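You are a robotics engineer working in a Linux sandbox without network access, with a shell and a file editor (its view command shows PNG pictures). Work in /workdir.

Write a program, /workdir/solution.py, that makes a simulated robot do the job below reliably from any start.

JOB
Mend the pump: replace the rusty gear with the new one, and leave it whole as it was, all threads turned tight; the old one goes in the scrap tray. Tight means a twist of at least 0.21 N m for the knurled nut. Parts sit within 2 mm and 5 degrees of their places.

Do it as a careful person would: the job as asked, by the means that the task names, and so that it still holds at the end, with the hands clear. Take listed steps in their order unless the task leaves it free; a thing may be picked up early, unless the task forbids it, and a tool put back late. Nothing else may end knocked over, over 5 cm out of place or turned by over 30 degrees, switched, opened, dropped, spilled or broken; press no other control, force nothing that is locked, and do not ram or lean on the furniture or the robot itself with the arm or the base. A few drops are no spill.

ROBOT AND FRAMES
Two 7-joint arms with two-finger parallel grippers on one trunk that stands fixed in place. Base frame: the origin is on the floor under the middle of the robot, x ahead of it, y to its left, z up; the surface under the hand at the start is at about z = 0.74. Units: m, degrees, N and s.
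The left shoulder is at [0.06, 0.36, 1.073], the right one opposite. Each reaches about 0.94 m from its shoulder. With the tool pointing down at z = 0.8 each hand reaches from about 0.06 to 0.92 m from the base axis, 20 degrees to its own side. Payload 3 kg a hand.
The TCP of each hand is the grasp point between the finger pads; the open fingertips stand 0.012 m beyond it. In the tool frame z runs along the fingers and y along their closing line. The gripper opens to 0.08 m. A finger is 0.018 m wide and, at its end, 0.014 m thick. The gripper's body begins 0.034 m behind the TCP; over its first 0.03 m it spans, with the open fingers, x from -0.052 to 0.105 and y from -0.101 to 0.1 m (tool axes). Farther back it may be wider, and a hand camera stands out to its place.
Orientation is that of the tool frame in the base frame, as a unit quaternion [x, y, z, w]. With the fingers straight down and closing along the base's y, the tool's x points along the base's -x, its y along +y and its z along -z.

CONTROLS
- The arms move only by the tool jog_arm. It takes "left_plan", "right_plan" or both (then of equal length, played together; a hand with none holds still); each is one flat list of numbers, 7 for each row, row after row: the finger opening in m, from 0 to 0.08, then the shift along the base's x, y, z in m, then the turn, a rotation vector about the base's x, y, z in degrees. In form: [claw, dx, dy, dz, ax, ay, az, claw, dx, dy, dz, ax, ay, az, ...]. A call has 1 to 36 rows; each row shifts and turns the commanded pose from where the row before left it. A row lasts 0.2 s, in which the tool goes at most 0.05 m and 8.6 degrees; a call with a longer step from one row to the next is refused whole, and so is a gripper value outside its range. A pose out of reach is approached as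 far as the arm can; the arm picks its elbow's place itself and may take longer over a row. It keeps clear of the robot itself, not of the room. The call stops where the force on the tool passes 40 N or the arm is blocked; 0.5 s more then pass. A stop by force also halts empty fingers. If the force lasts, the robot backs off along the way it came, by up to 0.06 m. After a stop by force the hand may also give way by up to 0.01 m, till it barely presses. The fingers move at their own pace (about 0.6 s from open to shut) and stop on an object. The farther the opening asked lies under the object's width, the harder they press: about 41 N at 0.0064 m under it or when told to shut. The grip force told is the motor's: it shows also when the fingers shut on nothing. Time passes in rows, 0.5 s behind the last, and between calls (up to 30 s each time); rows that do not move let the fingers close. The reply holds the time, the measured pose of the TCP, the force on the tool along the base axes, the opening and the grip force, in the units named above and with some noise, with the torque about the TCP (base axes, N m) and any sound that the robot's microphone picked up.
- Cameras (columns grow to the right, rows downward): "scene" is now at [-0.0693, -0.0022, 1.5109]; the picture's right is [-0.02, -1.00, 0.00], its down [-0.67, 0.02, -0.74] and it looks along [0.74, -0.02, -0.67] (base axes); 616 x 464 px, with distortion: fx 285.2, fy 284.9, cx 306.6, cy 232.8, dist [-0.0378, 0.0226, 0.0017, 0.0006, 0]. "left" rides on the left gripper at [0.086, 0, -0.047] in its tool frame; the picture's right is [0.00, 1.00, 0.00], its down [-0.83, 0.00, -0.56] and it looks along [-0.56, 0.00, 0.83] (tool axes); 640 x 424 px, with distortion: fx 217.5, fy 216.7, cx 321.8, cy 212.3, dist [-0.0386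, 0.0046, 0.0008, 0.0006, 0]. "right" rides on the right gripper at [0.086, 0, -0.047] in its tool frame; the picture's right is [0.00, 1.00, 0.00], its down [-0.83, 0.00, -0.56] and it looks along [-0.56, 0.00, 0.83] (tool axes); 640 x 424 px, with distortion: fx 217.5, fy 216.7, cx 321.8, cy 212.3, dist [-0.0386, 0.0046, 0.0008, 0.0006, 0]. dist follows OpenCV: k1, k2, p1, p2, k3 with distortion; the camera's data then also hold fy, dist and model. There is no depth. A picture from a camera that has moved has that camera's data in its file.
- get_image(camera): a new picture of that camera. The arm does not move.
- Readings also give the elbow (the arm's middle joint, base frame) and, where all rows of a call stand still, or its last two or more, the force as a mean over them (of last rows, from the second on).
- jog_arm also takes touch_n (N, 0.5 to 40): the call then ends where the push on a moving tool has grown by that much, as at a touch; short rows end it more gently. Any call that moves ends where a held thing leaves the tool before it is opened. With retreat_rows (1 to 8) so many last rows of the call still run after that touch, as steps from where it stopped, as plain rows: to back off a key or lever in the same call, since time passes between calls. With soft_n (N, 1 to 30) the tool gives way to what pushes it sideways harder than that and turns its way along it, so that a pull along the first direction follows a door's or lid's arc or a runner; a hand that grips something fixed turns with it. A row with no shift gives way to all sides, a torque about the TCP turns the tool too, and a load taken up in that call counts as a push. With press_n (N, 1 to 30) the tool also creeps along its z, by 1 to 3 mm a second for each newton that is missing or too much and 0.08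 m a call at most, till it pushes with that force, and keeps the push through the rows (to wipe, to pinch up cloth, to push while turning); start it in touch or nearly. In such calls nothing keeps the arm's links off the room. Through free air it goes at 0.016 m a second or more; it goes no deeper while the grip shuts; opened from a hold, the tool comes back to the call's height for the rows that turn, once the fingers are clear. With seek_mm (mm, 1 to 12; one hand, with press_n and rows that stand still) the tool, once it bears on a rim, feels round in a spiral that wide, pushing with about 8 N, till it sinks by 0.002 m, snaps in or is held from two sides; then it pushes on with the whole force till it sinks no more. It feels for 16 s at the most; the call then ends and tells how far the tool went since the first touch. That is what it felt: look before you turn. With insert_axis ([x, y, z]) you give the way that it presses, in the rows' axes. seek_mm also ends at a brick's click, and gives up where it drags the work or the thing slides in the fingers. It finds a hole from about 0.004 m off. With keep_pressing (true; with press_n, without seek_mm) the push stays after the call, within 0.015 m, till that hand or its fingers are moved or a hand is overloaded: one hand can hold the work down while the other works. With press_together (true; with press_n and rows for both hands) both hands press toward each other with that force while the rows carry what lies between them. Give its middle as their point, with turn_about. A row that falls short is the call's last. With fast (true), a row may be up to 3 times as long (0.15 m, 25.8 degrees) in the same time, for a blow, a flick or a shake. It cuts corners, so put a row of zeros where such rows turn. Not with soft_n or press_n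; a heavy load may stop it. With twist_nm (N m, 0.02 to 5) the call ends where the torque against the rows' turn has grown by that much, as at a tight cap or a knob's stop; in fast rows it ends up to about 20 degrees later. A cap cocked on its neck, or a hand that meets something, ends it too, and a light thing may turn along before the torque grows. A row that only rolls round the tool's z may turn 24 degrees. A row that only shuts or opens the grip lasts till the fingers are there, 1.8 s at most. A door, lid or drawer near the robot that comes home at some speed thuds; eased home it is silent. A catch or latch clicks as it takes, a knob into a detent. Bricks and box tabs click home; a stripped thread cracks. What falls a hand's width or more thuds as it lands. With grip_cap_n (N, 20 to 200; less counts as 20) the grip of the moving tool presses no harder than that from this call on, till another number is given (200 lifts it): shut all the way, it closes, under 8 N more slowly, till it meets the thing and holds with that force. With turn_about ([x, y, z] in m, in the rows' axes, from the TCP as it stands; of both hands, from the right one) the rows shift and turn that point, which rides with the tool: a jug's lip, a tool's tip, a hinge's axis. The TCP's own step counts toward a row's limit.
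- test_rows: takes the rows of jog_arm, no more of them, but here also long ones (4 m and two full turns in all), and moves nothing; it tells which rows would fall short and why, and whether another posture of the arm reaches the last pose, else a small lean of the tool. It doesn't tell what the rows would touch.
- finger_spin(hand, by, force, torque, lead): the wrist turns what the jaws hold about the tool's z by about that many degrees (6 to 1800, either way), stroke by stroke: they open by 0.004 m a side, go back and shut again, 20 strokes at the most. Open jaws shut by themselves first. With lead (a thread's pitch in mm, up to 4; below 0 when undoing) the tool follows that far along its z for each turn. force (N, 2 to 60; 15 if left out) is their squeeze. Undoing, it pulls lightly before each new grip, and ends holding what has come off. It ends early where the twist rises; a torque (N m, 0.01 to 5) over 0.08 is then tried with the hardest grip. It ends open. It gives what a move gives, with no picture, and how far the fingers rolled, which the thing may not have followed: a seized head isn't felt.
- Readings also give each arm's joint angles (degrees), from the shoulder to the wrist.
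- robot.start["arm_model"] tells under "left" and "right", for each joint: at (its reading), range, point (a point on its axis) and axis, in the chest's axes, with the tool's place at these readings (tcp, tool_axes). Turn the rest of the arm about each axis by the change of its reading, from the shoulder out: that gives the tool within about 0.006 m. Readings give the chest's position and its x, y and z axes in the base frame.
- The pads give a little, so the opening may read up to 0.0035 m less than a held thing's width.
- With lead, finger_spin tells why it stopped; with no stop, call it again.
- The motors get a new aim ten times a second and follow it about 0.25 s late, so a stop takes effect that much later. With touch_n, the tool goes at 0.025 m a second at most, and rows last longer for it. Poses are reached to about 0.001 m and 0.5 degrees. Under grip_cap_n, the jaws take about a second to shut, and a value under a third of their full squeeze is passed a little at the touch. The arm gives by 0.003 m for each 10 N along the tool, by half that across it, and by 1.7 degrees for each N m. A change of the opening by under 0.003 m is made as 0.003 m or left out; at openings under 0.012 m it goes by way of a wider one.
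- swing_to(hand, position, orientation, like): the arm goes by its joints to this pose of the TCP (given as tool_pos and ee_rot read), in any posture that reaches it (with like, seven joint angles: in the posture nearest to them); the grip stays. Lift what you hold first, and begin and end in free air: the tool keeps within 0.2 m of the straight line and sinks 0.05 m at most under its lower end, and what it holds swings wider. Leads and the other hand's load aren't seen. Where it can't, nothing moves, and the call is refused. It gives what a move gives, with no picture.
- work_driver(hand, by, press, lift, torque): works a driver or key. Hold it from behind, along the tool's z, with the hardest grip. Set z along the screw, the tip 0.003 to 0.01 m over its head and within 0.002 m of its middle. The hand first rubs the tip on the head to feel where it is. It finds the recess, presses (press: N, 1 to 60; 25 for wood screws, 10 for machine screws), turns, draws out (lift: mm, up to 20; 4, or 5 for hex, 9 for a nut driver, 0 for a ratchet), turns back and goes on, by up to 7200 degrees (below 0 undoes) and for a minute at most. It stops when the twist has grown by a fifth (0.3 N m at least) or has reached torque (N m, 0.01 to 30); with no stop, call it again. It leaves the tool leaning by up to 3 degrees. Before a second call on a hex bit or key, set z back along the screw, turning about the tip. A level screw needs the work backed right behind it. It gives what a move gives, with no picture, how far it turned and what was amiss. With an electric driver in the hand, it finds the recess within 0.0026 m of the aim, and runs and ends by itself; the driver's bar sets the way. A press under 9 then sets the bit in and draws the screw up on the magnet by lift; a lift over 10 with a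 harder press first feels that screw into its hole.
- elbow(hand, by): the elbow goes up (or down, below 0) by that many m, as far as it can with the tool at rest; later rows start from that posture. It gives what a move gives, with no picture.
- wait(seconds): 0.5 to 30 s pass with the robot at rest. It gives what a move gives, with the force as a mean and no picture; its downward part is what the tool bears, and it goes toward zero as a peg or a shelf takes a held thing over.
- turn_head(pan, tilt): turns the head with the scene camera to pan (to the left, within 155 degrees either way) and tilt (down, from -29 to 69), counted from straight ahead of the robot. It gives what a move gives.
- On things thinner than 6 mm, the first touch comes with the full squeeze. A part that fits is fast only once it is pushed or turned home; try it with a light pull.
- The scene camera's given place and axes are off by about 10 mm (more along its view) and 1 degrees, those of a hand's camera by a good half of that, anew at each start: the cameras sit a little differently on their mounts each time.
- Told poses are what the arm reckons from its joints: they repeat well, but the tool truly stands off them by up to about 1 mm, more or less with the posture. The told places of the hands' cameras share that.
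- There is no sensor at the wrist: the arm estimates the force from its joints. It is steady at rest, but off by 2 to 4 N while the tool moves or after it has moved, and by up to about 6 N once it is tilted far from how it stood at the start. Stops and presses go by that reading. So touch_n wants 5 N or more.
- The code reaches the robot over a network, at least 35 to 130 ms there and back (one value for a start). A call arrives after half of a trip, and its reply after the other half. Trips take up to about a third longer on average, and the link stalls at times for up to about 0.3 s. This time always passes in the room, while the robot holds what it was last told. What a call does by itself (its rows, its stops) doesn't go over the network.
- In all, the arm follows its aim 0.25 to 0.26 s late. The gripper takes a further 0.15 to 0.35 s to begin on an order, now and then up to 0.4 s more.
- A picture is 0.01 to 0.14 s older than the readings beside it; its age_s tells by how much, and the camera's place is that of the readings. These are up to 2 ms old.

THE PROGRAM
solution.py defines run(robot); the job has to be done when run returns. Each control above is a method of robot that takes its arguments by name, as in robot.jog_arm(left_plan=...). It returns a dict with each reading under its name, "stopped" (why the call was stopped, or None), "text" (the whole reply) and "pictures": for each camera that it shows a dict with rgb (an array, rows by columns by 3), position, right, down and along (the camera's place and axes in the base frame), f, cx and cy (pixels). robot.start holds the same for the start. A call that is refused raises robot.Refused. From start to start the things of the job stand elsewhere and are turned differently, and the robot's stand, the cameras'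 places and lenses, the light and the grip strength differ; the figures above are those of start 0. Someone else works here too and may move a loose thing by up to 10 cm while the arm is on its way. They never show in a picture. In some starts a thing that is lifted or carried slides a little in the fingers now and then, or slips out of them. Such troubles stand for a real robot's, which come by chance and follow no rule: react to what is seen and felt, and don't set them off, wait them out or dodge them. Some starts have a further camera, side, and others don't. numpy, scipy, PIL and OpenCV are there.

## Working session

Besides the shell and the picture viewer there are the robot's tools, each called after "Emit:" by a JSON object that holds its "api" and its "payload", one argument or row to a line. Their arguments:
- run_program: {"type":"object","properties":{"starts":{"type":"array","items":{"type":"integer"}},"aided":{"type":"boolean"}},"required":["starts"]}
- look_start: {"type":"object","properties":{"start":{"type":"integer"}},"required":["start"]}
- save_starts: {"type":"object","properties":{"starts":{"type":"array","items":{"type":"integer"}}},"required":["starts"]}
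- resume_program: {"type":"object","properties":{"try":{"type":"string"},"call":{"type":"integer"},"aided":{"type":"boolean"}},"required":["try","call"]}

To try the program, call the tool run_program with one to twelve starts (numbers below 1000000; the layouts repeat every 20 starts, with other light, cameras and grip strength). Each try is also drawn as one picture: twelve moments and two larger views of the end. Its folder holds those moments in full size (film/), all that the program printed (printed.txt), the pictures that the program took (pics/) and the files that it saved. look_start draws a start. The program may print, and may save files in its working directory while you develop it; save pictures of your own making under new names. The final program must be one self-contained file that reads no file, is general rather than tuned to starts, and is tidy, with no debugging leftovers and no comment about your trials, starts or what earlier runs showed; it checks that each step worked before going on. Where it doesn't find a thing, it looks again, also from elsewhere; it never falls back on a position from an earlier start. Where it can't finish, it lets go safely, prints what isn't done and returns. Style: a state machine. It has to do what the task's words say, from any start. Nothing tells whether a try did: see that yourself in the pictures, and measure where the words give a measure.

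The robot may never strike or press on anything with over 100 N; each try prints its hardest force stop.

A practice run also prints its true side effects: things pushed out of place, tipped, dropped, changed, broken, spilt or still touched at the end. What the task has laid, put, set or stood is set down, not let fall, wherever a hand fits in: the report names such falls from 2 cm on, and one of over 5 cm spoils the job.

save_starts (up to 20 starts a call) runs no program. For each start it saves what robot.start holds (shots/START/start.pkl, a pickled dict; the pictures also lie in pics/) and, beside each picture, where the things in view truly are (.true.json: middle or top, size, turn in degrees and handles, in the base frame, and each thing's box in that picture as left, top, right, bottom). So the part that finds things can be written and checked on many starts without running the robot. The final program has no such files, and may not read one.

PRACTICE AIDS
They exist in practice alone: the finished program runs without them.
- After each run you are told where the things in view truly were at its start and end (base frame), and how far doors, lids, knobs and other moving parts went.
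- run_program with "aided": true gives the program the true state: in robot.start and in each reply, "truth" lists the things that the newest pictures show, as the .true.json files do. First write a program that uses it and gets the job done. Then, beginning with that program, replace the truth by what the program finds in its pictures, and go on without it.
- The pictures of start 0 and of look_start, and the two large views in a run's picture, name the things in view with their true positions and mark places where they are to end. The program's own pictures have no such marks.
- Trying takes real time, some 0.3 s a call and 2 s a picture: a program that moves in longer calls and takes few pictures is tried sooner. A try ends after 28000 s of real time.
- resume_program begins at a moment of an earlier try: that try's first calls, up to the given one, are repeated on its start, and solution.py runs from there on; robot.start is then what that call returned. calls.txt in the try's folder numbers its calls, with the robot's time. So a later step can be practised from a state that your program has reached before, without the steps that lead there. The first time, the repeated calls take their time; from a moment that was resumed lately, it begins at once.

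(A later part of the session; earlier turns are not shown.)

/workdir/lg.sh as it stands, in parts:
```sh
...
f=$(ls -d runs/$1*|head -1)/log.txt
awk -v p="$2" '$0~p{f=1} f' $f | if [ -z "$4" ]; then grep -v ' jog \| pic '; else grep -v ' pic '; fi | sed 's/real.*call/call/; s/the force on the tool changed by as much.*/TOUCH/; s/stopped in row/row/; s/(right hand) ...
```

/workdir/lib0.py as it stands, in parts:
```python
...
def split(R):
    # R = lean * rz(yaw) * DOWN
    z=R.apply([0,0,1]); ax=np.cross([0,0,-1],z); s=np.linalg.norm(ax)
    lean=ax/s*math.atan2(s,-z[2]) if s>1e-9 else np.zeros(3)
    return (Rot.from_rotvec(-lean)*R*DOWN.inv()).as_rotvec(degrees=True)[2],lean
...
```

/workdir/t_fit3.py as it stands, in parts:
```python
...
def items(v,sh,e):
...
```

View /tmp/m219.png

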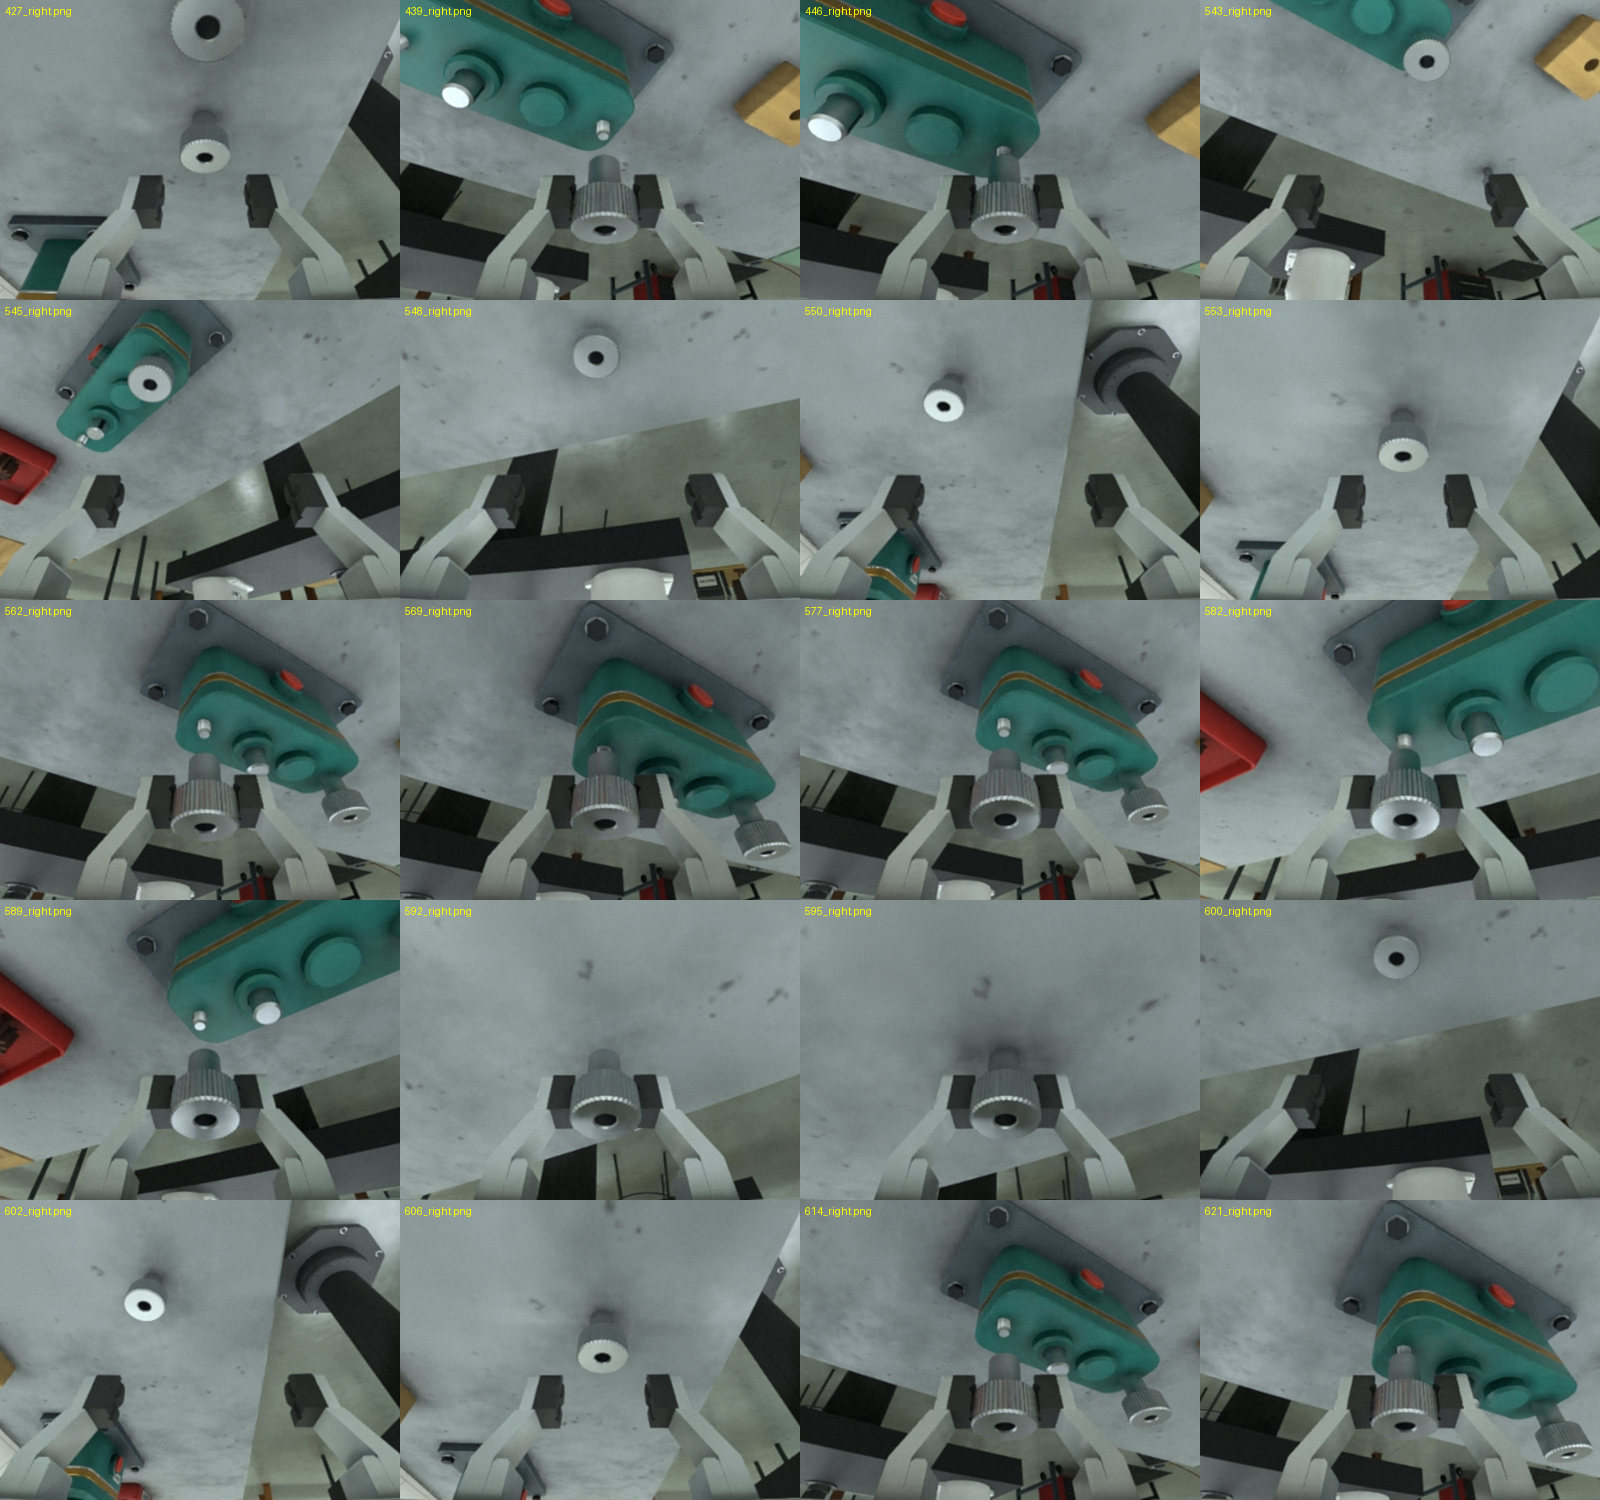

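Emit:
{"api": "run_program", "payload": {
  "starts": [215],
  "aided": true
}}

```text
start 215: the program ran to its end; ended at 1964 s after 848 calls; force stops 1, the hardest at 40 N; side effects: none; picture: runs/047_start215/film.png
truly, at the start (base frame, m): drive gear middle [0.63, -0.031, 0.798], turned -90.0 degrees; new gear middle [0.739, -0.129, 0.767], turned -21.0 degrees; wear plate middle [0.63, -0.05, 0.798], turned -90.0 degrees; pump cover middle [0.63, -0.05, 0.813], turned -90.0 degrees; knurled nut middle [0.63, 0.008, 0.832], turned -90.0 degrees; knurled nut middle [0.63, -0.108, 0.832], turned -90.0 degrees; scrap top [0.68, 0.25, 0.744], turned -90.0 degrees; gear block middle [0.69, -0.29, 0.752], turned -90.0 degrees; scrap tray middle [0.68, 0.25, 0.755], turned -90.0 degrees
truly, at the end (base frame, m): drive gear middle [0.63, -0.031, 0.799], turned -89.0 degrees; new gear middle [0.63, -0.069, 0.787], turned 76.0 degrees; wear plate middle [0.63, -0.05, 0.798], turned -90.0 degrees; pump cover middle [0.63, -0.05, 0.813], turned -90.0 degrees; knurled nut middle [0.63, 0.008, 0.832], turned 106.0 degrees; knurled nut middle [0.63, -0.108, 0.832], turned 150.0 degrees; rusty gear middle [0.665, 0.218, 0.771], turned 165.0 degrees; scrap top [0.68, 0.25, 0.744], turned -90.0 degrees
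The right hand takes the shaft-side nut to the table.
The right hand takes the far nut to the table.
The right hand takes the cover to the table.
The right hand takes the wear plate to the table.
Trouble in LIFT: the right hand stopped in row 6 (right hand): the held thing left the tool; the commanded pose is now the measured one
The right hand takes the wear plate to the table.
The right hand takes the rusty gear to the tray.
The right hand takes the new gear to its seat.
Trouble in CARRY: the right hand stopped in row 9 (right hand): the held thing left the tool; the commanded pose is now the measured one
The right hand takes the new gear to the table.
The left hand takes the new gear to the table.
The right hand takes the new gear to its seat.
The right hand takes the wear plate to its seat.
Trouble in CARRY: the right hand stopped in row 9 (right hand): the held thing left the tool; the commanded pose is now the measured one
The right hand draws the wear plate clear.
The right hand takes the wear plate to its seat.
The right hand takes the cover to its seat.
Trouble in CARRY: the right hand stopped in row 7 (right hand): the held thing left the tool; the commanded pose is now the measured one
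The right hand takes the cover to its seat.
The right hand takes the far nut to its seat.
The right hand takes the shaft-side nut to its seat.
Done: the new gear is in, the pump is whole and tight, the rusty gear is in the tray.
```

```bash
cd /workdir && cp clean_v3.py solution.py; ls runs | tail -4; f=runs/047_start215/log.txt; n=$(grep -n 'passed its limit' $f | head -1 | cut -d: -f1); sed -n "$((n-14)),$((n+10))p" $f | sed 's/real.*call/call/; s/  */ /g' | cut -c1-250; echo; grep -n 'anchor\|  pump' $f | head -30 | cut -c1-330
```

```text
044_start215
045_start215
046_start215
047_start215
1547.3 jog r 33 {'twist_nm': 0.7} (630.7,-108.7,841.5) yaw 164.0 lean [-0. -0.2] gap 28.1 F [ 0.5 -5.5 1.1] err [ 0.5 -0.8 -0.1] q 10 32 15 111 -13 39 -132 
1547.3 wound True est z 834.1 grip 44.1 | truth-est [-0.2 -0.1 -1.9] tilt 0 yaw 150.0
1548.3 jog r 2 (630.6,-108.7,841.5) yaw 163.9 lean [-0. -0.2] gap 27.7 F [-0.8 -2. 1.3] err [-0.1 0. 0. ] q 10 32 15 111 -13 39 -132 
1549.5 jog r 1 (630.6,-108.7,841.4) yaw 164.5 lean [-0. -0.2] gap 38.8 F [-0.5 -1.5 0.7] err [-0.1 0. -0.1] q 9 32 15 111 -13 39 -132 
1550.9 jog r 4 (630.5,-107.3,855.4) yaw 164.5 lean [-0. -0.2] gap 38.8 F [-0.8 -1.6 0.5] err [ 0.3 0.6 -0.2] q 9 31 16 111 -12 40 -132 
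1553.5 jog r 10 (630.3,-107.9,841.0) yaw 223.2 lean [-0.1 -0.1] gap 38.8 F [-1.1 -2.3 2.1] err [ 0.1 -0. -0.6] q 0 34 25 110 -22 40 -185 
1555.0 jog r 2 (630.6,-108.2,841.1) yaw 223.2 lean [-0.1 -0.1] gap 28.1 F [ 0.4 -2.8 1.6] err [ 0.4 -0.3 -0.5] q 0 34 25 110 -22 40 -185 
1556.1 jog r 13 {'twist_nm': 0.25} (630.7,-108.1,841.0) yaw 222.6 lean [ 0. -0.1] gap 28.1 F [-2. -1.2 2.9] err [0. 0. 0.] q 0 34 25 110 -22 40 -185 STOP stopped in row 3 (right hand): the torque grew by the amount asked; the commanded pose is now th
1556.1 wound False est z 834.1 grip 44.2 | truth-est [-0.2 -0.1 -1.9] tilt 0 yaw 150.0
1557.2 jog r 1 (630.7,-108.2,841.0) yaw 223.2 lean [-0.1 -0.1] gap 39.1 F [-0.9 -1.3 1.5] err [ 0. -0.1 0. ] q 0 34 25 110 -22 40 -185 
1558.6 jog r 4 (630.4,-107.9,855.7) yaw 223.2 lean [-0.1 -0.1] gap 39.1 F [-0.1 -0.4 0.4] err [ 0.2 -0. 0.1] q -1 33 26 110 -21 41 -186 
1560.4 jog r 6 (630.2,-107.3,841.6) yaw 223.2 lean [-0.1 -0.1] gap 39.1 F [-0.4 -0.9 -0.6] err [-0. 0.6 0. ] q 0 34 25 110 -22 40 -185 
1561.2 jog r 1 (630.3,-108.5,841.6) yaw 223.2 lean [ 0.1 -0.2] gap 39.1 F [-0.6 -1. -0.6] err [ 0.1 -0.6 0. ] q 0 34 25 110 -22 40 -185 
1562.0 jog r 1 (630.4,-107.6,841.7) yaw 223.2 lean [-0.1 -0.1] gap 39.1 F [-0.4 -1.3 -0.8] err [0.2 0.3 0.1] q 0 34 25 110 -22 40 -185 
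1563.0 jog r 2 (630.8,-108.0,841.8) yaw 223.2 lean [-0.1 -0.1] gap 28.1 F [-0.4 -2.5 -0.5] err [0. 0. 0.] q 0 34 25 110 -22 40 -185 STOP stopped in row 1 (right hand): the force on the tool passed its limit at 40 N (the readings are from after the
1564.2 jog r 2 (630.8,-108.0,841.9) yaw 223.2 lean [-0.1 -0.1] gap 27.4 F [-1. -2.2 -0.7] err [0. 0. 0.1] q 0 34 25 110 -22 40 -185 
1576.8 jog r 34 {'twist_nm': 0.7} (630.8,-108.7,842.1) yaw 163.1 lean [-0. -0.1] gap 27.0 F [-1.1 -5.8 3.2] err [ 0.4 -0.3 0.3] q 9 32 15 111 -13 39 -131 
1576.8 wound True est z 834.1 grip 44.0 | truth-est [-0.2 -0.1 -1.9] tilt 0 yaw 150.0
1577.8 jog r 1 (630.8,-107.6,842.1) yaw 162.6 lean [-0. -0.1] gap 39.1 F [-1. -1.3 1.8] err [0.4 0.8 0.3] q 10 32 15 110 -13 39 -130 
1579.2 jog r 4 (630.3,-107.4,855.4) yaw 162.5 lean [-0. -0.1] gap 39.1 F [ 0.5 -1.1 -1.1] err [ 0.1 0.5 -0.2] q 9 31 15 111 -12 40 -131 
1581.8 jog r 10 (630.0,-106.5,841.7) yaw 222.7 lean [-0.1 -0.1] gap 39.1 F [-1.2 -1.3 -0.6] err [-0.2 1.4 0.1] q 0 34 25 110 -22 40 -185 
1582.6 jog r 1 (630.1,-107.9,841.7) yaw 222.7 lean [-0.1 -0.1] gap 39.1 F [-1.3 -1.1 -0.9] err [-0.1 -0. 0.1] q 0 34 25 110 -22 40 -185 
1584.2 jog r 2 (630.4,-108.2,841.9) yaw 222.6 lean [-0.1 -0.1] gap 27.4 F [-1. -2.6 -0.4] err [ 0.2 -0.3 0.3] q 0 34 25 110 -22 40 -185 
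1585.3 jog r 13 {'twist_nm': 0.25} (630.6,-108.1,842.1) yaw 222.1 lean [-0.1 -0. ] gap 27.4 F [ 0.2 -1.7 0. ] err [0. 0. 0.] q 0 34 25 110 -22 40 -184 STOP stopped in row 3 (right hand): the torque grew by the amount asked; the commanded pose is now 
1585.3 wound False est z 834.1 grip 44.2 | truth-est [-0.2 -0.1 -1.9] tilt 0 yaw 150.0

25:  54.0   pump (630.4,-49.9,742.1) tilt 0.0 yaw 89.8 ('right', array([ 0.3,  4. , 16.7]), array([0., 0., 0.]), array([-4.2, -1.5], dtype=float32), 1.0) ('left', array([ 3.1,  1. , -9.6]), array([ 0.8, -0.1,  2.6]), array([-1.2, -4.3], dtype=float32), np.float64(0.9))
40:  79.7    anchor [ 0.  -0.3  0. ]
154: 266.2    anchor [0.  0.1 0.2]
158: 272.2    anchor [-0.2 -0.   0.1]
167: 276.4    anchor [ 0.1  0.  -0.2]
262: 444.2    anchor [-0.3  0.6 -0.5]
265: 449.3    anchor [ 0.1 -0.2  0.1]
274: 452.2    anchor [-0.1  0.2 -0.2]
306: 493.2    anchor [0.4 0.1 0.1]
309: 498.2    anchor [-0.2 -0.3  0.4]
318: 501.1    anchor [ 0.1  0.2 -0.3]
348: 530.6    anchor [-0.  -0.4  0.1]
389: 609.6    anchor [-0.1  0.4 -0.2]
392: 613.8    anchor [-0.  -0.2  0. ]
402: 629.6    anchor [-0.6  1.1  0.7]
483: 781.5    anchor [ 0.6 -1.  -0.6]
486: 785.2    anchor [ 0.4 -0.1  0.4]
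490: 822.0    anchor [-0.2 -0.2 -0. ]
493: 826.2    anchor [-0.2 -0.1  0. ]
591:1013.5    anchor [0.2 0.5 0.2]
602:1030.8    anchor [ 0.2 -0.6 -0.7]
610:1042.3    anchor [0.1 0.  0.6]
615:1063.0    anchor [-0.3  0.4 -0.1]
689:1153.5    anchor [-0.2  0.2 -0.3]
697:1165.1    anchor [ 0.2 -0.  -0.1]
705:1173.6    anchor [0.1 0.  0. ]
708:1178.6    anchor [-0.1 -0.1  0.2]
763:1245.0    anchor [0.  0.1 0.1]
773:1257.7    anchor [ 0.  -0.2 -0.3]
782:1267.7    anchor [-0.   0.2  0.1]
```

```bash
cd /workdir && cmp solution.py runs/042_start210/solution.py && echo same; python3 - <<'P'
import glob,json,numpy as np
from PIL import Image, ImageDraw
pump={210:(.68,-.2),211:(.63,-.1),213:(.68,0),219:(.73,-.15)}
W=Image.new('RGB',(1600,4*330))
for r,(s,p) in enumerate(pump.items()):
    fs=sorted(glob.glob(f'runs/042_start{s}/pics/*_right.png')+glob.glob(f'runs/042_start{s}/pics/*_left.png'))
    rows=[]
    for f in fs:
        j=json.load(open(f[:-3]+'json')); d=np.array([p[0],p[1]-.0195,.794])-j['position']
        z=d@j['along']
        if z<=0.02 or np.linalg.norm(d)>.25: continue
        u=321+217*(d@j['right'])/z; v=212+217*(d@j['down'])/z
        if not(20<u<620 and 20<v<410): continue
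        a=np.asarray(Image.open(f).convert('RGB')).astype(float)
        # share of brass round the seat
        P=np.array([[p[0]+x,p[1]+y,.802] for x in(-.02,.02) for y in(-.04,-.02,0,.02,.04)])-j['position']
        U=(321+217*(P@j['right'])/(P@j['along'])).clip(0,639).astype(int);V=(212+217*(P@j['down'])/(P@j['along'])).clip(0,423).astype(int)
        c=a[V,U]; rows.append((f,u,v,np.mean(c[:,0]>1.6*c[:,2])))
    k=max(i for i,x in enumerate(rows) if x[3]>.5)
    while rows[k-1][3]>.3: k-=1
    for c,(f,u,v,b) in enumerate(rows[k-3:k+2]):
        im=Image.open(f).crop((int(u)-100,int(v)-103,int(u)+100,int(v)+103)).resize((320,330)); ImageDraw.Draw(im).text((5,5),f'{s} '+f.split('/')[-1],fill=(255,255,0))
        W.paste(im,(c*320,r*330))
W.save('/tmp/gears.png')
P
tail -40 dbg_after.py; cat t_phi.py
```

```text
same
        _DROPS[0]+=1; k=_rng.integers(2,max(3,len(path)-3)); path=path[:k+4]; rows=h.rows(path); h.aim=path[-1]
        for r in rows[k:]: r[0]=min(OPEN,h.gap+0.008)
        log('DROP',h.load.name,_p(path[k]@h.grip)); h.jog(rows); h.jog([[0.0]+[0]*6]); raise Trouble('dropped for a test')
    return _ga(h,path)
Hand.go_along=_go_along
_carry=Job.carry
def _c(self):
    _INCARRY[0]=1
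    try: return _carry(self)
    finally: _INCARRY[0]=0
Job.carry=_c
def run(robot):
    try: Job(_R(robot)).run()
    except Exception: log(_tb.format_exc()); raise
_wrap(Hand,'unwind',lambda h,r,dt,t:log('  unwind',h.name,_t(h,h.pose),h.reading('joint angles'),h.readings['stopped']))
_wrap(Job,'wind',lambda j,r,dt,*a,**k:log('  wound',r,'est z',round(j.part.pose[2,3]*1e3+16,1),'grip',j.hand.reading('gripper_force'),_truth(j.part)))
_wrap(Hand,'seek',lambda h,r,dt:log('  seek',r,_t(h,h.pose),h.readings['stopped'][:90] if h.readings['stopped'] else ''))

def _tn(nut):
    c=[t for t in _TRUTH.get('now',[]) if t['name']=='knurled nut' and norm(np.array(t['centre'][:2])-nut.seat[:2,3])<0.01]
    return (c[0]['yaw'],c[0]['centre'][2]) if c else (None,0)
def _measure(job,tag,nuts):
    job.take_over(job.hands[0]); h=job.hand
    for nut in nuts:
        job.part=nut; job.grasp_used=Grasp(stance((0,0,23.5*MM),0),28,11,0); nut.pose=nut.seat
        y0=job.stroke_ends()[0]
        h.claw=job.grasp_used.opening; job.travel(job.above(job.nut_grip(y0))); job.look()
        h.go(raised_to(job.nut_grip(y0),h.aim[2,3])); h.move(job.nut_grip(y0),step=0.004,touch_n=8); h.go(job.nut_grip(y0)); h.settle()
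        a=_tn(nut); job.close_on_part(); seq=[a]
        for k in range(1,45):
            job.wind(y0+3*k,swing=3); seq.append(_tn(nut))
            if seq[-1][1]>0.8325: break
        _print('UNDO',tag,nut.name,'from',a,'step up between',wrapped(seq[-2][0]-a[0]),'and',wrapped(seq[-1][0]-a[0]),seq[-1],'fingers',3*k,file=_LOG)
        h.let_go(job.grasp_used.opening); h.go(job.above(h.aim,gap=OPEN),step=0.015); h.claw=OPEN
_survey=Job.survey
def _sv(self):
    r=_survey(self); _measure(self,'as found',self.bench.nuts); return r
def run(robot):
    try: j=Job(_R(robot)); j.run(); _measure(j,'after job',j.bench.nuts); j.take_over(None)
    except Exception: log(_tb.format_exc()); raise
import re,glob,sys
def wr(a): return (a+180)%360-180
for f in sorted(sum((glob.glob(f'/workdir/runs/{p}*/log.txt') for p in sys.argv[1:]),[])):
    L=open(f).read().split('\n')
    for nut in ('far nut','shaft-side nut'):
        u=[l for l in L if f'UNDO after job {nut}' in l]
        if not u: continue
        m=re.search(r'from \((-?[\d.]+).*between (-?[\d.]+) and (-?[\d.]+)',u[0]); y,a,b=map(float,m.groups())
        zero=y+(a+b)/2-33; on=False; out=[]; tw=''
        for l in L:
            if '==' in l: on=('SCREW' in l or 'TIGHTEN' in l) and 'UNSCREW' not in l and nut in l
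            if on and 'twist_nm' in l: tw=re.search(r"twist_nm': ([\d.]+)",l).group(1); hy=float(re.search(r'yaw (-?[\d.]+)',l).group(1))
            if on and 'wound' in l:
                g=re.search(r'grip ([\d.]+)',l).group(1); z=float(re.search(r'est z ([\d.]+)',l).group(1))
                out.append(f"{tw[1:]}{'s' if 'False' in l else '-'}{wr(zero-float(l.split()[-1])):+.0f}")
        print(f.split('/')[-2][9:],nut[:3],'grip',g,*out[6:])
```

View /tmp/gears.png

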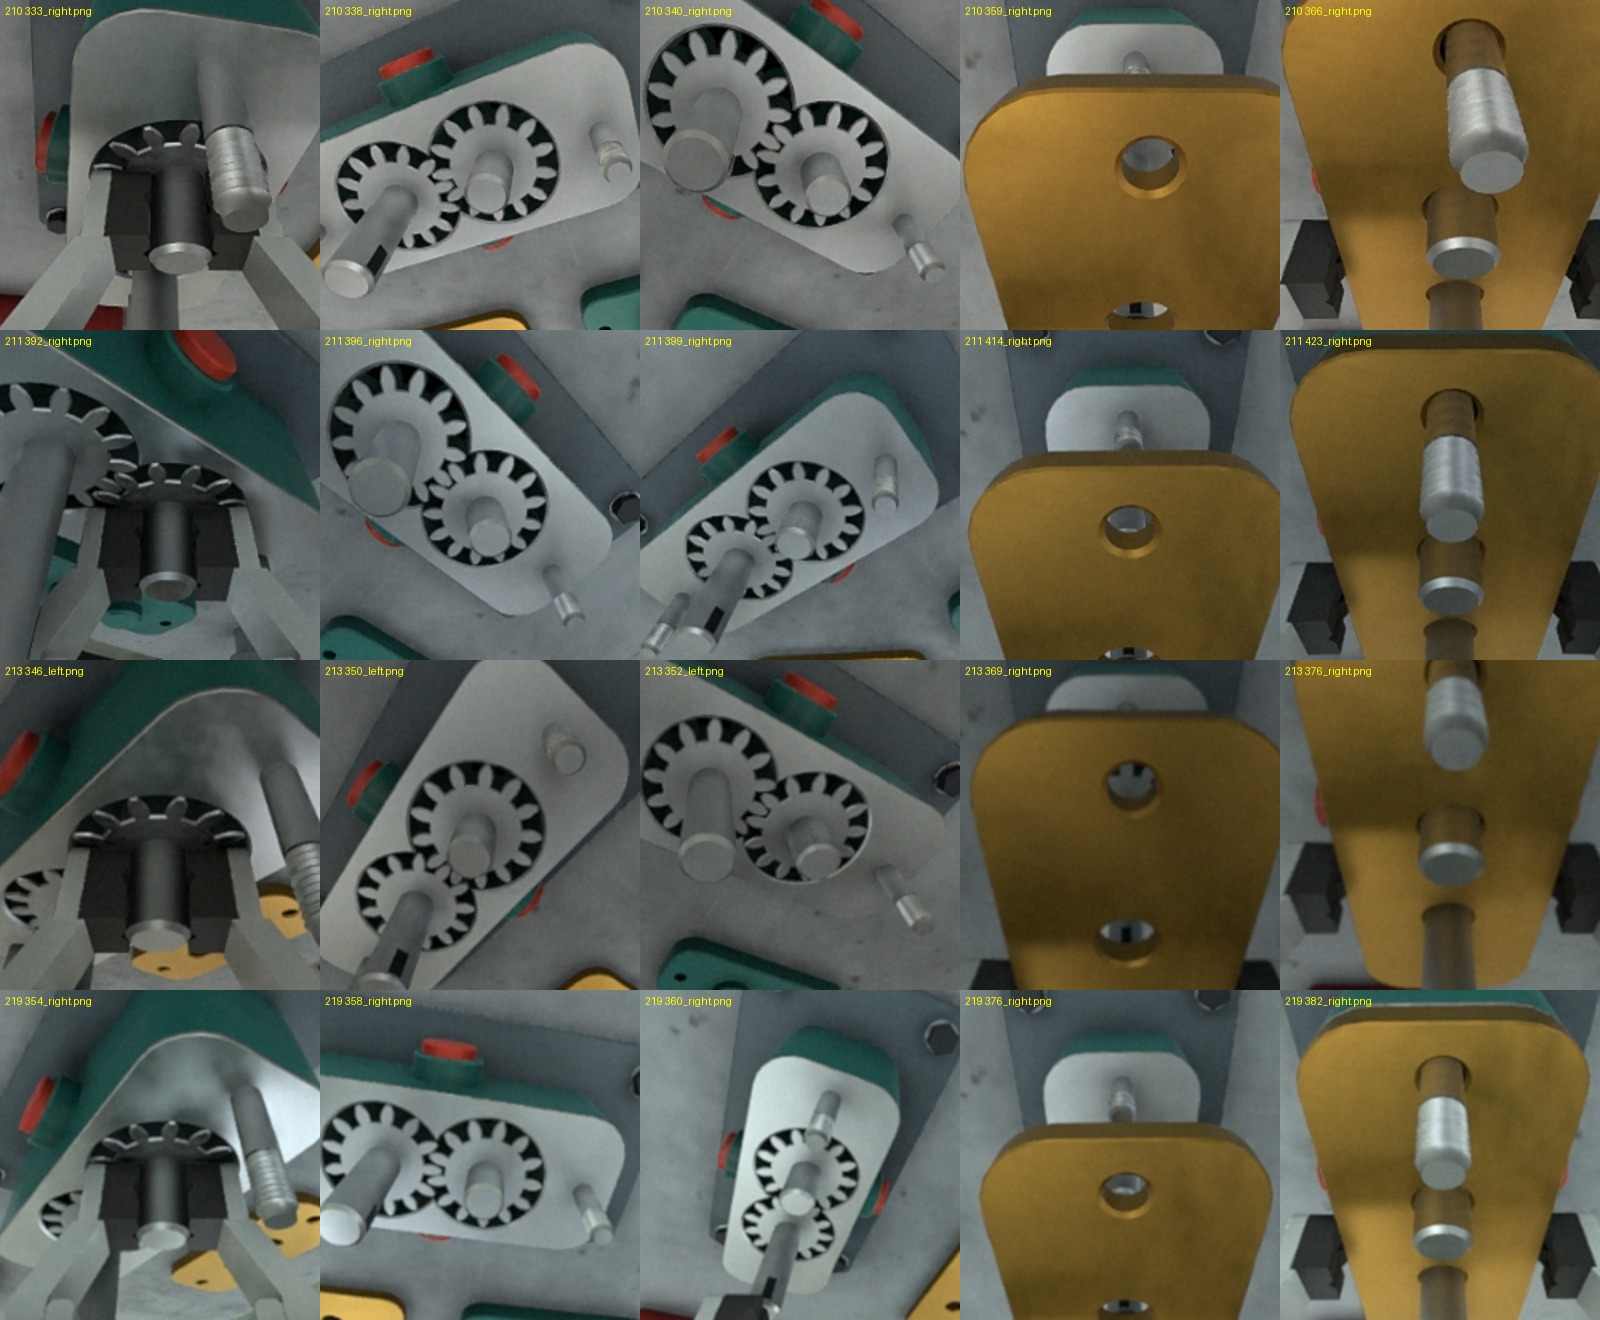

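Emit:
{"api": "run_program", "payload": {
  "starts": [220,221,222,223,224,225,226,227,228,229]
}}

```text
start 220: the program ran to its end; ended at 1309 s after 603 calls; force stops 0; side effects: none; picture: runs/048_start220/film.png
truly, at the start (base frame, m): drive gear middle [0.73, 0.019, 0.798], turned -90.0 degrees; new gear middle [0.75, -0.345, 0.767], turned -123.0 degrees; wear plate middle [0.73, 0.0, 0.798], turned -90.0 degrees; pump cover middle [0.73, 0.0, 0.813], turned -90.0 degrees; knurled nut middle [0.73, 0.058, 0.832], turned -90.0 degrees; knurled nut middle [0.73, -0.058, 0.832], turned -90.0 degrees; scrap top [0.78, 0.3, 0.744], turned -90.0 degrees; scrap tray middle [0.78, 0.3, 0.755], turned -90.0 degrees; gear block middle [0.79, -0.24, 0.752], turned -90.0 degrees
truly, at the end (base frame, m): drive gear middle [0.73, 0.019, 0.799], turned -89.0 degrees; wear plate middle [0.73, 0.0, 0.798], turned -90.0 degrees; pump cover middle [0.73, 0.0, 0.813], turned -90.0 degrees; knurled nut middle [0.73, 0.058, 0.832], turned 42.0 degrees; knurled nut middle [0.73, -0.058, 0.832], turned 84.0 degrees; rusty gear middle [0.781, 0.3, 0.771], turned -105.0 degrees; scrap top [0.78, 0.3, 0.744], turned -90.0 degrees
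The right hand takes the shaft-side nut to the table.
The right hand takes the far nut to the table.
The right hand takes the cover to the table.
The right hand takes the wear plate to the table.
The left hand takes the rusty gear to the tray.
The right hand takes the new gear to its seat.
The right hand takes the wear plate to its seat.
The right hand takes the cover to its seat.
The right hand takes the far nut to its seat.
The right hand takes the shaft-side nut to its seat.
Done: the new gear is in, the pump is whole and tight, the rusty gear is in the tray.

start 221: the program ran to its end; ended at 1402 s after 622 calls; force stops 0; side effects: none; picture: runs/048_start221/film.png
truly, at the start (base frame, m): drive gear middle [0.63, -0.081, 0.798], turned -90.0 degrees; new gear middle [0.666, -0.258, 0.762], turned 86.0 degrees; wear plate middle [0.63, -0.1, 0.798], turned -90.0 degrees; pump cover middle [0.63, -0.1, 0.813], turned -90.0 degrees; knurled nut middle [0.63, -0.042, 0.832], turned -90.0 degrees; knurled nut middle [0.63, -0.158, 0.832], turned -90.0 degrees; scrap top [0.68, 0.2, 0.744], turned -90.0 degrees; scrap tray middle [0.68, 0.2, 0.755], turned -90.0 degrees; gear block middle [0.739, -0.279, 0.752], turned -98.0 degrees
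truly, at the end (base frame, m): drive gear middle [0.63, -0.081, 0.799], turned -90.0 degrees; wear plate middle [0.63, -0.1, 0.798], turned -90.0 degrees; pump cover middle [0.63, -0.1, 0.813], turned -90.0 degrees; knurled nut middle [0.63, -0.042, 0.832], turned 117.0 degrees; knurled nut middle [0.63, -0.158, 0.832], turned 97.0 degrees; rusty gear middle [0.681, 0.169, 0.771], turned -16.0 degrees; scrap top [0.68, 0.2, 0.744], turned -90.0 degrees
The right hand takes the shaft-side nut to the table.
The right hand takes the far nut to the table.
The right hand takes the cover to the table.
The right hand takes the wear plate to the table.
The right hand takes the rusty gear to the tray.
The right hand takes the new gear to the table.
The right hand takes the new gear to its seat.
The right hand takes the wear plate to its seat.
The right hand takes the cover to its seat.
The right hand takes the far nut to its seat.
The right hand takes the shaft-side nut to its seat.
Done: the new gear is in, the pump is whole and tight, the rusty gear is in the tray.

start 222: the program ran to its end; ended at 1390 s after 634 calls; force stops 0; side effects: none; picture: runs/048_start222/film.png
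truly, at the start (base frame, m): drive gear middle [0.63, -0.081, 0.798], turned -90.0 degrees; new gear middle [0.57, -0.302, 0.767], turned 82.0 degrees; wear plate middle [0.63, -0.1, 0.798], turned -90.0 degrees; pump cover middle [0.63, -0.1, 0.813], turned -90.0 degrees; knurled nut middle [0.63, -0.042, 0.832], turned -90.0 degrees; knurled nut middle [0.63, -0.158, 0.832], turned -90.0 degrees; scrap top [0.68, 0.2, 0.744], turned -90.0 degrees; gear block middle [0.69, -0.34, 0.752], turned -90.0 degrees; scrap tray middle [0.68, 0.2, 0.755], turned -90.0 degrees; gear pump leaflet middle [0.914, -0.156, 0.873], turned -102.0 degrees
truly, at the end (base frame, m): drive gear middle [0.63, -0.081, 0.799], turned -89.0 degrees; wear plate middle [0.63, -0.1, 0.798], turned -90.0 degrees; pump cover middle [0.63, -0.1, 0.813], turned -90.0 degrees; knurled nut middle [0.63, -0.042, 0.832], turned 111.0 degrees; knurled nut middle [0.63, -0.158, 0.832], turned 126.0 degrees; rusty gear middle [0.682, 0.171, 0.771], turned -15.0 degrees; scrap top [0.68, 0.2, 0.744], turned -90.0 degrees
The right hand takes the shaft-side nut to the table.
The right hand takes the far nut to the table.
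The right hand takes the cover to the table.
The right hand takes the wear plate to the table.
The right hand takes the rusty gear to the tray.
The right hand takes the new gear to its seat.
The right hand takes the wear plate to its seat.
The right hand takes the cover to its seat.
The right hand takes the far nut to its seat.
Trouble in CARRY: the right hand stopped in row 10 (right hand): the held thing left the tool; the commanded pose is now the measured one
The right hand takes the far nut to its seat.
The right hand takes the shaft-side nut to its seat.
Done: the new gear is in, the pump is whole and tight, the rusty gear is in the tray.

start 223: the program ran to its end; ended at 1641 s after 766 calls; force stops 0; side effects: none; picture: runs/048_start223/film.png
truly, at the start (base frame, m): drive gear middle [0.63, -0.081, 0.798], turned -90.0 degrees; new gear middle [0.58, -0.298, 0.767], turned -177.0 degrees; wear plate middle [0.63, -0.1, 0.798], turned -90.0 degrees; pump cover middle [0.63, -0.1, 0.813], turned -90.0 degrees; knurled nut middle [0.63, -0.042, 0.832], turned -90.0 degrees; knurled nut middle [0.63, -0.158, 0.832], turned -90.0 degrees; scrap top [0.68, 0.2, 0.744], turned -90.0 degrees; scrap tray middle [0.68, 0.2, 0.755], turned -90.0 degrees; gear block middle [0.69, -0.34, 0.752], turned -90.0 degrees; gear pump leaflet middle [0.956, -0.14, 0.873], turned -79.0 degrees
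truly, at the end (base frame, m): drive gear middle [0.63, -0.081, 0.799], turned -90.0 degrees; new gear middle [0.63, -0.12, 0.787], turned -146.0 degrees; wear plate middle [0.63, -0.1, 0.798], turned -90.0 degrees; pump cover middle [0.63, -0.1, 0.813], turned -90.0 degrees; knurled nut middle [0.63, -0.042, 0.832], turned 77.0 degrees; knurled nut middle [0.63, -0.158, 0.832], turned 60.0 degrees; rusty gear middle [0.678, 0.172, 0.771], turned 74.0 degrees; scrap top [0.68, 0.2, 0.744], turned -90.0 degrees
The right hand takes the shaft-side nut to the table.
The right hand takes the far nut to the table.
The right hand takes the cover to the table.
The right hand takes the wear plate to the table.
The right hand takes the rusty gear to the tray.
The right hand takes the new gear to its seat.
The right hand takes the wear plate to its seat.
The right hand takes the cover to its seat.
Trouble in CARRY: the right hand stopped in row 8 (right hand): the held thing left the tool; the commanded pose is now the measured one
The right hand draws the cover clear.
The right hand takes the cover to its seat.
The right hand takes the far nut to its seat.
Trouble in CARRY: the right hand stopped in row 11 (right hand): the held thing left the tool; the commanded pose is now the measured one
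The right hand takes the far nut to the table.
The right hand takes the far nut to the table.
The right hand takes the far nut to its seat.
Trouble in CARRY: the right hand stopped in row 15 (right hand): the held thing left the tool; the commanded pose is now the measured one
The right hand takes the far nut to the table.
The right hand takes the far nut to the table.
The right hand takes the far nut to its seat.
The right hand takes the shaft-side nut to its seat.
Done: the new gear is in, the pump is whole and tight, the rusty gear is in the tray.

start 224: the program ran to its end; ended at 1454 s after 652 calls; force stops 0; side effects: none; picture: runs/048_start224/film.png
truly, at the start (base frame, m): drive gear middle [0.68, -0.131, 0.798], turned -90.0 degrees; new gear middle [0.688, -0.491, 0.767], turned 124.0 degrees; wear plate middle [0.68, -0.15, 0.798], turned -90.0 degrees; pump cover middle [0.68, -0.15, 0.813], turned -90.0 degrees; knurled nut middle [0.68, -0.092, 0.832], turned -90.0 degrees; knurled nut middle [0.68, -0.208, 0.832], turned -90.0 degrees; scrap top [0.73, 0.15, 0.744], turned -90.0 degrees; scrap tray middle [0.73, 0.15, 0.755], turned -90.0 degrees; gear block middle [0.74, -0.39, 0.752], turned -90.0 degrees
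truly, at the end (base frame, m): drive gear middle [0.68, -0.131, 0.799], turned -89.0 degrees; new gear middle [0.68, -0.17, 0.787], turned -174.0 degrees; wear plate middle [0.68, -0.15, 0.798], turned -90.0 degrees; pump cover middle [0.68, -0.15, 0.813], turned -90.0 degrees; knurled nut middle [0.68, -0.092, 0.832], turned 63.0 degrees; knurled nut middle [0.68, -0.208, 0.832], turned 76.0 degrees; rusty gear middle [0.714, 0.119, 0.771], turned 44.0 degrees; scrap top [0.73, 0.15, 0.744], turned -90.0 degrees
The right hand takes the shaft-side nut to the table.
The right hand takes the far nut to the table.
The right hand takes the cover to the table.
The right hand takes the wear plate to the table.
The right hand takes the rusty gear to the tray.
The right hand takes the new gear to the table.
The right hand takes the new gear to the table.
The right hand takes the new gear to its seat.
The right hand takes the wear plate to its seat.
The right hand takes the cover to its seat.
The right hand takes the far nut to its seat.
The right hand takes the shaft-side nut to its seat.
Done: the new gear is in, the pump is whole and tight, the rusty gear is in the tray.

start 225: the program ran to its end; ended at 1283 s after 597 calls; force stops 0; side effects: none; picture: runs/048_start225/film.png
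truly, at the start (base frame, m): drive gear middle [0.63, -0.081, 0.798], turned -90.0 degrees; new gear middle [0.608, -0.31, 0.767], turned -154.0 degrees; wear plate middle [0.63, -0.1, 0.798], turned -90.0 degrees; pump cover middle [0.63, -0.1, 0.813], turned -90.0 degrees; knurled nut middle [0.63, -0.042, 0.832], turned -90.0 degrees; knurled nut middle [0.63, -0.158, 0.832], turned -90.0 degrees; scrap top [0.68, 0.2, 0.744], turned -90.0 degrees; gear block middle [0.69, -0.34, 0.752], turned -90.0 degrees; scrap tray middle [0.68, 0.2, 0.755], turned -90.0 degrees; gear pump leaflet middle [0.887, -0.163, 0.873], turned -95.0 degrees
truly, at the end (base frame, m): drive gear middle [0.63, -0.081, 0.799], turned -90.0 degrees; new gear middle [0.63, -0.12, 0.787], turned -117.0 degrees; wear plate middle [0.63, -0.1, 0.798], turned -90.0 degrees; pump cover middle [0.63, -0.1, 0.813], turned -90.0 degrees; knurled nut middle [0.63, -0.042, 0.832], turned 66.0 degrees; knurled nut middle [0.63, -0.158, 0.832], turned 31.0 degrees; rusty gear middle [0.678, 0.172, 0.771], turned 75.0 degrees; scrap top [0.68, 0.2, 0.744], turned -90.0 degrees
The right hand takes the shaft-side nut to the table.
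The right hand takes the far nut to the table.
The right hand takes the cover to the table.
The right hand takes the wear plate to the table.
The right hand takes the rusty gear to the tray.
The right hand takes the new gear to its seat.
The right hand takes the wear plate to its seat.
The right hand takes the cover to its seat.
The right hand takes the far nut to its seat.
The right hand takes the shaft-side nut to its seat.
Done: the new gear is in, the pump is whole and tight, the rusty gear is in the tray.

start 226: the program ran to its end; ended at 1400 s after 630 calls; force stops 0; side effects: none; picture: runs/048_start226/film.png
truly, at the start (base frame, m): drive gear middle [0.73, -0.081, 0.798], turned -90.0 degrees; new gear middle [0.627, -0.111, 0.767], turned 17.0 degrees; wear plate middle [0.73, -0.1, 0.798], turned -90.0 degrees; pump cover middle [0.73, -0.1, 0.813], turned -90.0 degrees; knurled nut middle [0.73, -0.042, 0.832], turned -90.0 degrees; knurled nut middle [0.73, -0.158, 0.832], turned -90.0 degrees; scrap top [0.78, 0.2, 0.744], turned -90.0 degrees; scrap tray middle [0.78, 0.2, 0.755], turned -90.0 degrees
truly, at the end (base frame, m): drive gear middle [0.73, -0.081, 0.799], turned -90.0 degrees; new gear middle [0.73, -0.119, 0.787], turned 48.0 degrees; wear plate middle [0.73, -0.1, 0.798], turned -90.0 degrees; pump cover middle [0.73, -0.1, 0.813], turned -90.0 degrees; knurled nut middle [0.73, -0.042, 0.832], turned 105.0 degrees; knurled nut middle [0.73, -0.158, 0.832], turned 173.0 degrees; rusty gear middle [0.761, 0.17, 0.771], turned -135.0 degrees; scrap top [0.78, 0.2, 0.744], turned -90.0 degrees
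The right hand takes the shaft-side nut to the table.
The right hand takes the far nut to the table.
The right hand takes the cover to the table.
The right hand takes the wear plate to the table.
The right hand takes the rusty gear to the tray.
The right hand takes the new gear to its seat.
The right hand takes the wear plate to its seat.
The right hand takes the cover to its seat.
The right hand takes the far nut to its seat.
Trouble in CARRY: the right hand stopped in row 7 (right hand): the held thing left the tool; the commanded pose is now the measured one
The right hand takes the far nut to its seat.
The right hand takes the shaft-side nut to its seat.
Done: the new gear is in, the pump is whole and tight, the rusty gear is in the tray.

start 227: the program ran to its end; ended at 1285 s after 610 calls; force stops 0; side effects: none; picture: runs/048_start227/film.png
truly, at the start (base frame, m): drive gear middle [0.73, -0.081, 0.798], turned -90.0 degrees; new gear middle [0.839, -0.21, 0.767], turned -94.0 degrees; wear plate middle [0.73, -0.1, 0.798], turned -90.0 degrees; pump cover middle [0.73, -0.1, 0.813], turned -90.0 degrees; knurled nut middle [0.73, -0.042, 0.832], turned -90.0 degrees; knurled nut middle [0.73, -0.158, 0.832], turned -90.0 degrees; scrap top [0.78, 0.2, 0.744], turned -90.0 degrees; scrap tray middle [0.78, 0.2, 0.755], turned -90.0 degrees; gear block middle [0.79, -0.34, 0.752], turned -90.0 degrees
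truly, at the end (base frame, m): drive gear middle [0.73, -0.081, 0.799], turned -90.0 degrees; new gear middle [0.73, -0.119, 0.787], turned 104.0 degrees; wear plate middle [0.73, -0.1, 0.798], turned -90.0 degrees; pump cover middle [0.73, -0.1, 0.813], turned -90.0 degrees; knurled nut middle [0.73, -0.042, 0.832], turned 83.0 degrees; knurled nut middle [0.73, -0.158, 0.832], turned 41.0 degrees; rusty gear middle [0.761, 0.171, 0.771], turned -135.0 degrees; scrap top [0.78, 0.2, 0.744], turned -90.0 degrees
The right hand takes the shaft-side nut to the table.
The right hand takes the far nut to the table.
The right hand takes the cover to the table.
The right hand takes the wear plate to the table.
The right hand takes the rusty gear to the tray.
The right hand takes the new gear to its seat.
The right hand takes the wear plate to its seat.
The right hand takes the cover to its seat.
The right hand takes the far nut to its seat.
The right hand takes the shaft-side nut to its seat.
Done: the new gear is in, the pump is whole and tight, the rusty gear is in the tray.

start 228: the program ran to its end; ended at 1301 s after 604 calls; force stops 0; side effects: none; picture: runs/048_start228/film.png
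truly, at the start (base frame, m): drive gear middle [0.63, -0.181, 0.798], turned -90.0 degrees; new gear middle [0.76, -0.24, 0.767], turned 31.0 degrees; wear plate middle [0.63, -0.2, 0.798], turned -90.0 degrees; pump cover middle [0.63, -0.2, 0.813], turned -90.0 degrees; knurled nut middle [0.63, -0.142, 0.832], turned -90.0 degrees; knurled nut middle [0.63, -0.258, 0.832], turned -90.0 degrees; scrap top [0.68, 0.1, 0.744], turned -90.0 degrees; scrap tray middle [0.68, 0.1, 0.755], turned -90.0 degrees; gear block middle [0.69, -0.44, 0.752], turned -90.0 degrees
truly, at the end (base frame, m): drive gear middle [0.63, -0.181, 0.799], turned -89.0 degrees; new gear middle [0.63, -0.219, 0.787], turned 48.0 degrees; wear plate middle [0.63, -0.2, 0.798], turned -90.0 degrees; pump cover middle [0.63, -0.2, 0.813], turned -90.0 degrees; knurled nut middle [0.63, -0.142, 0.832], turned 14.0 degrees; knurled nut middle [0.63, -0.258, 0.832], turned -100.0 degrees; rusty gear middle [0.678, 0.098, 0.771], turned -75.0 degrees; scrap top [0.68, 0.1, 0.744], turned -90.0 degrees; gear block middle [0.69, -0.44, 0.752], turned -90.0 degrees
The right hand takes the shaft-side nut to the table.
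The right hand takes the far nut to the table.
The right hand takes the cover to the table.
The right hand takes the wear plate to the table.
The right hand takes the rusty gear to the tray.
The right hand takes the new gear to its seat.
The right hand takes the wear plate to its seat.
The right hand takes the cover to its seat.
The cover is no longer where it was.
The right hand takes the cover to its seat.
The right hand takes the far nut to its seat.
The right hand takes the shaft-side nut to its seat.
Done: the new gear is in, the pump is whole and tight, the rusty gear is in the tray.

start 229: the program ran to its end; ended at 1320 s after 594 calls; force stops 0; side effects: none; picture: runs/048_start229/film.png
truly, at the start (base frame, m): drive gear middle [0.63, -0.181, 0.798], turned -90.0 degrees; new gear middle [0.74, -0.299, 0.767], turned -57.0 degrees; wear plate middle [0.63, -0.2, 0.798], turned -90.0 degrees; pump cover middle [0.63, -0.2, 0.813], turned -90.0 degrees; knurled nut middle [0.63, -0.142, 0.832], turned -90.0 degrees; knurled nut middle [0.63, -0.258, 0.832], turned -90.0 degrees; scrap top [0.68, 0.1, 0.744], turned -90.0 degrees; scrap tray middle [0.68, 0.1, 0.755], turned -90.0 degrees; gear block middle [0.69, -0.44, 0.752], turned -90.0 degrees
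truly, at the end (base frame, m): drive gear middle [0.63, -0.181, 0.799], turned -90.0 degrees; new gear middle [0.63, -0.22, 0.787], turned -33.0 degrees; wear plate middle [0.63, -0.2, 0.798], turned -90.0 degrees; pump cover middle [0.63, -0.2, 0.813], turned -90.0 degrees; knurled nut middle [0.63, -0.142, 0.832], turned 60.0 degrees; knurled nut middle [0.63, -0.258, 0.832], turned 54.0 degrees; rusty gear middle [0.68, 0.1, 0.771], turned -75.0 degrees; scrap top [0.68, 0.1, 0.744], turned -90.0 degrees; gear block middle [0.69, -0.44, 0.752], turned -90.0 degrees
The right hand takes the shaft-side nut to the table.
The right hand takes the far nut to the table.
The right hand takes the cover to the table.
The right hand takes the wear plate to the table.
The right hand takes the rusty gear to the tray.
The right hand takes the new gear to the table.
The right hand takes the new gear to its seat.
The right hand takes the wear plate to its seat.
The right hand takes the cover to its seat.
The right hand takes the far nut to its seat.
The right hand takes the shaft-side nut to its seat.
Done: the new gear is in, the pump is whole and tight, the rusty gear is in the tray.
```

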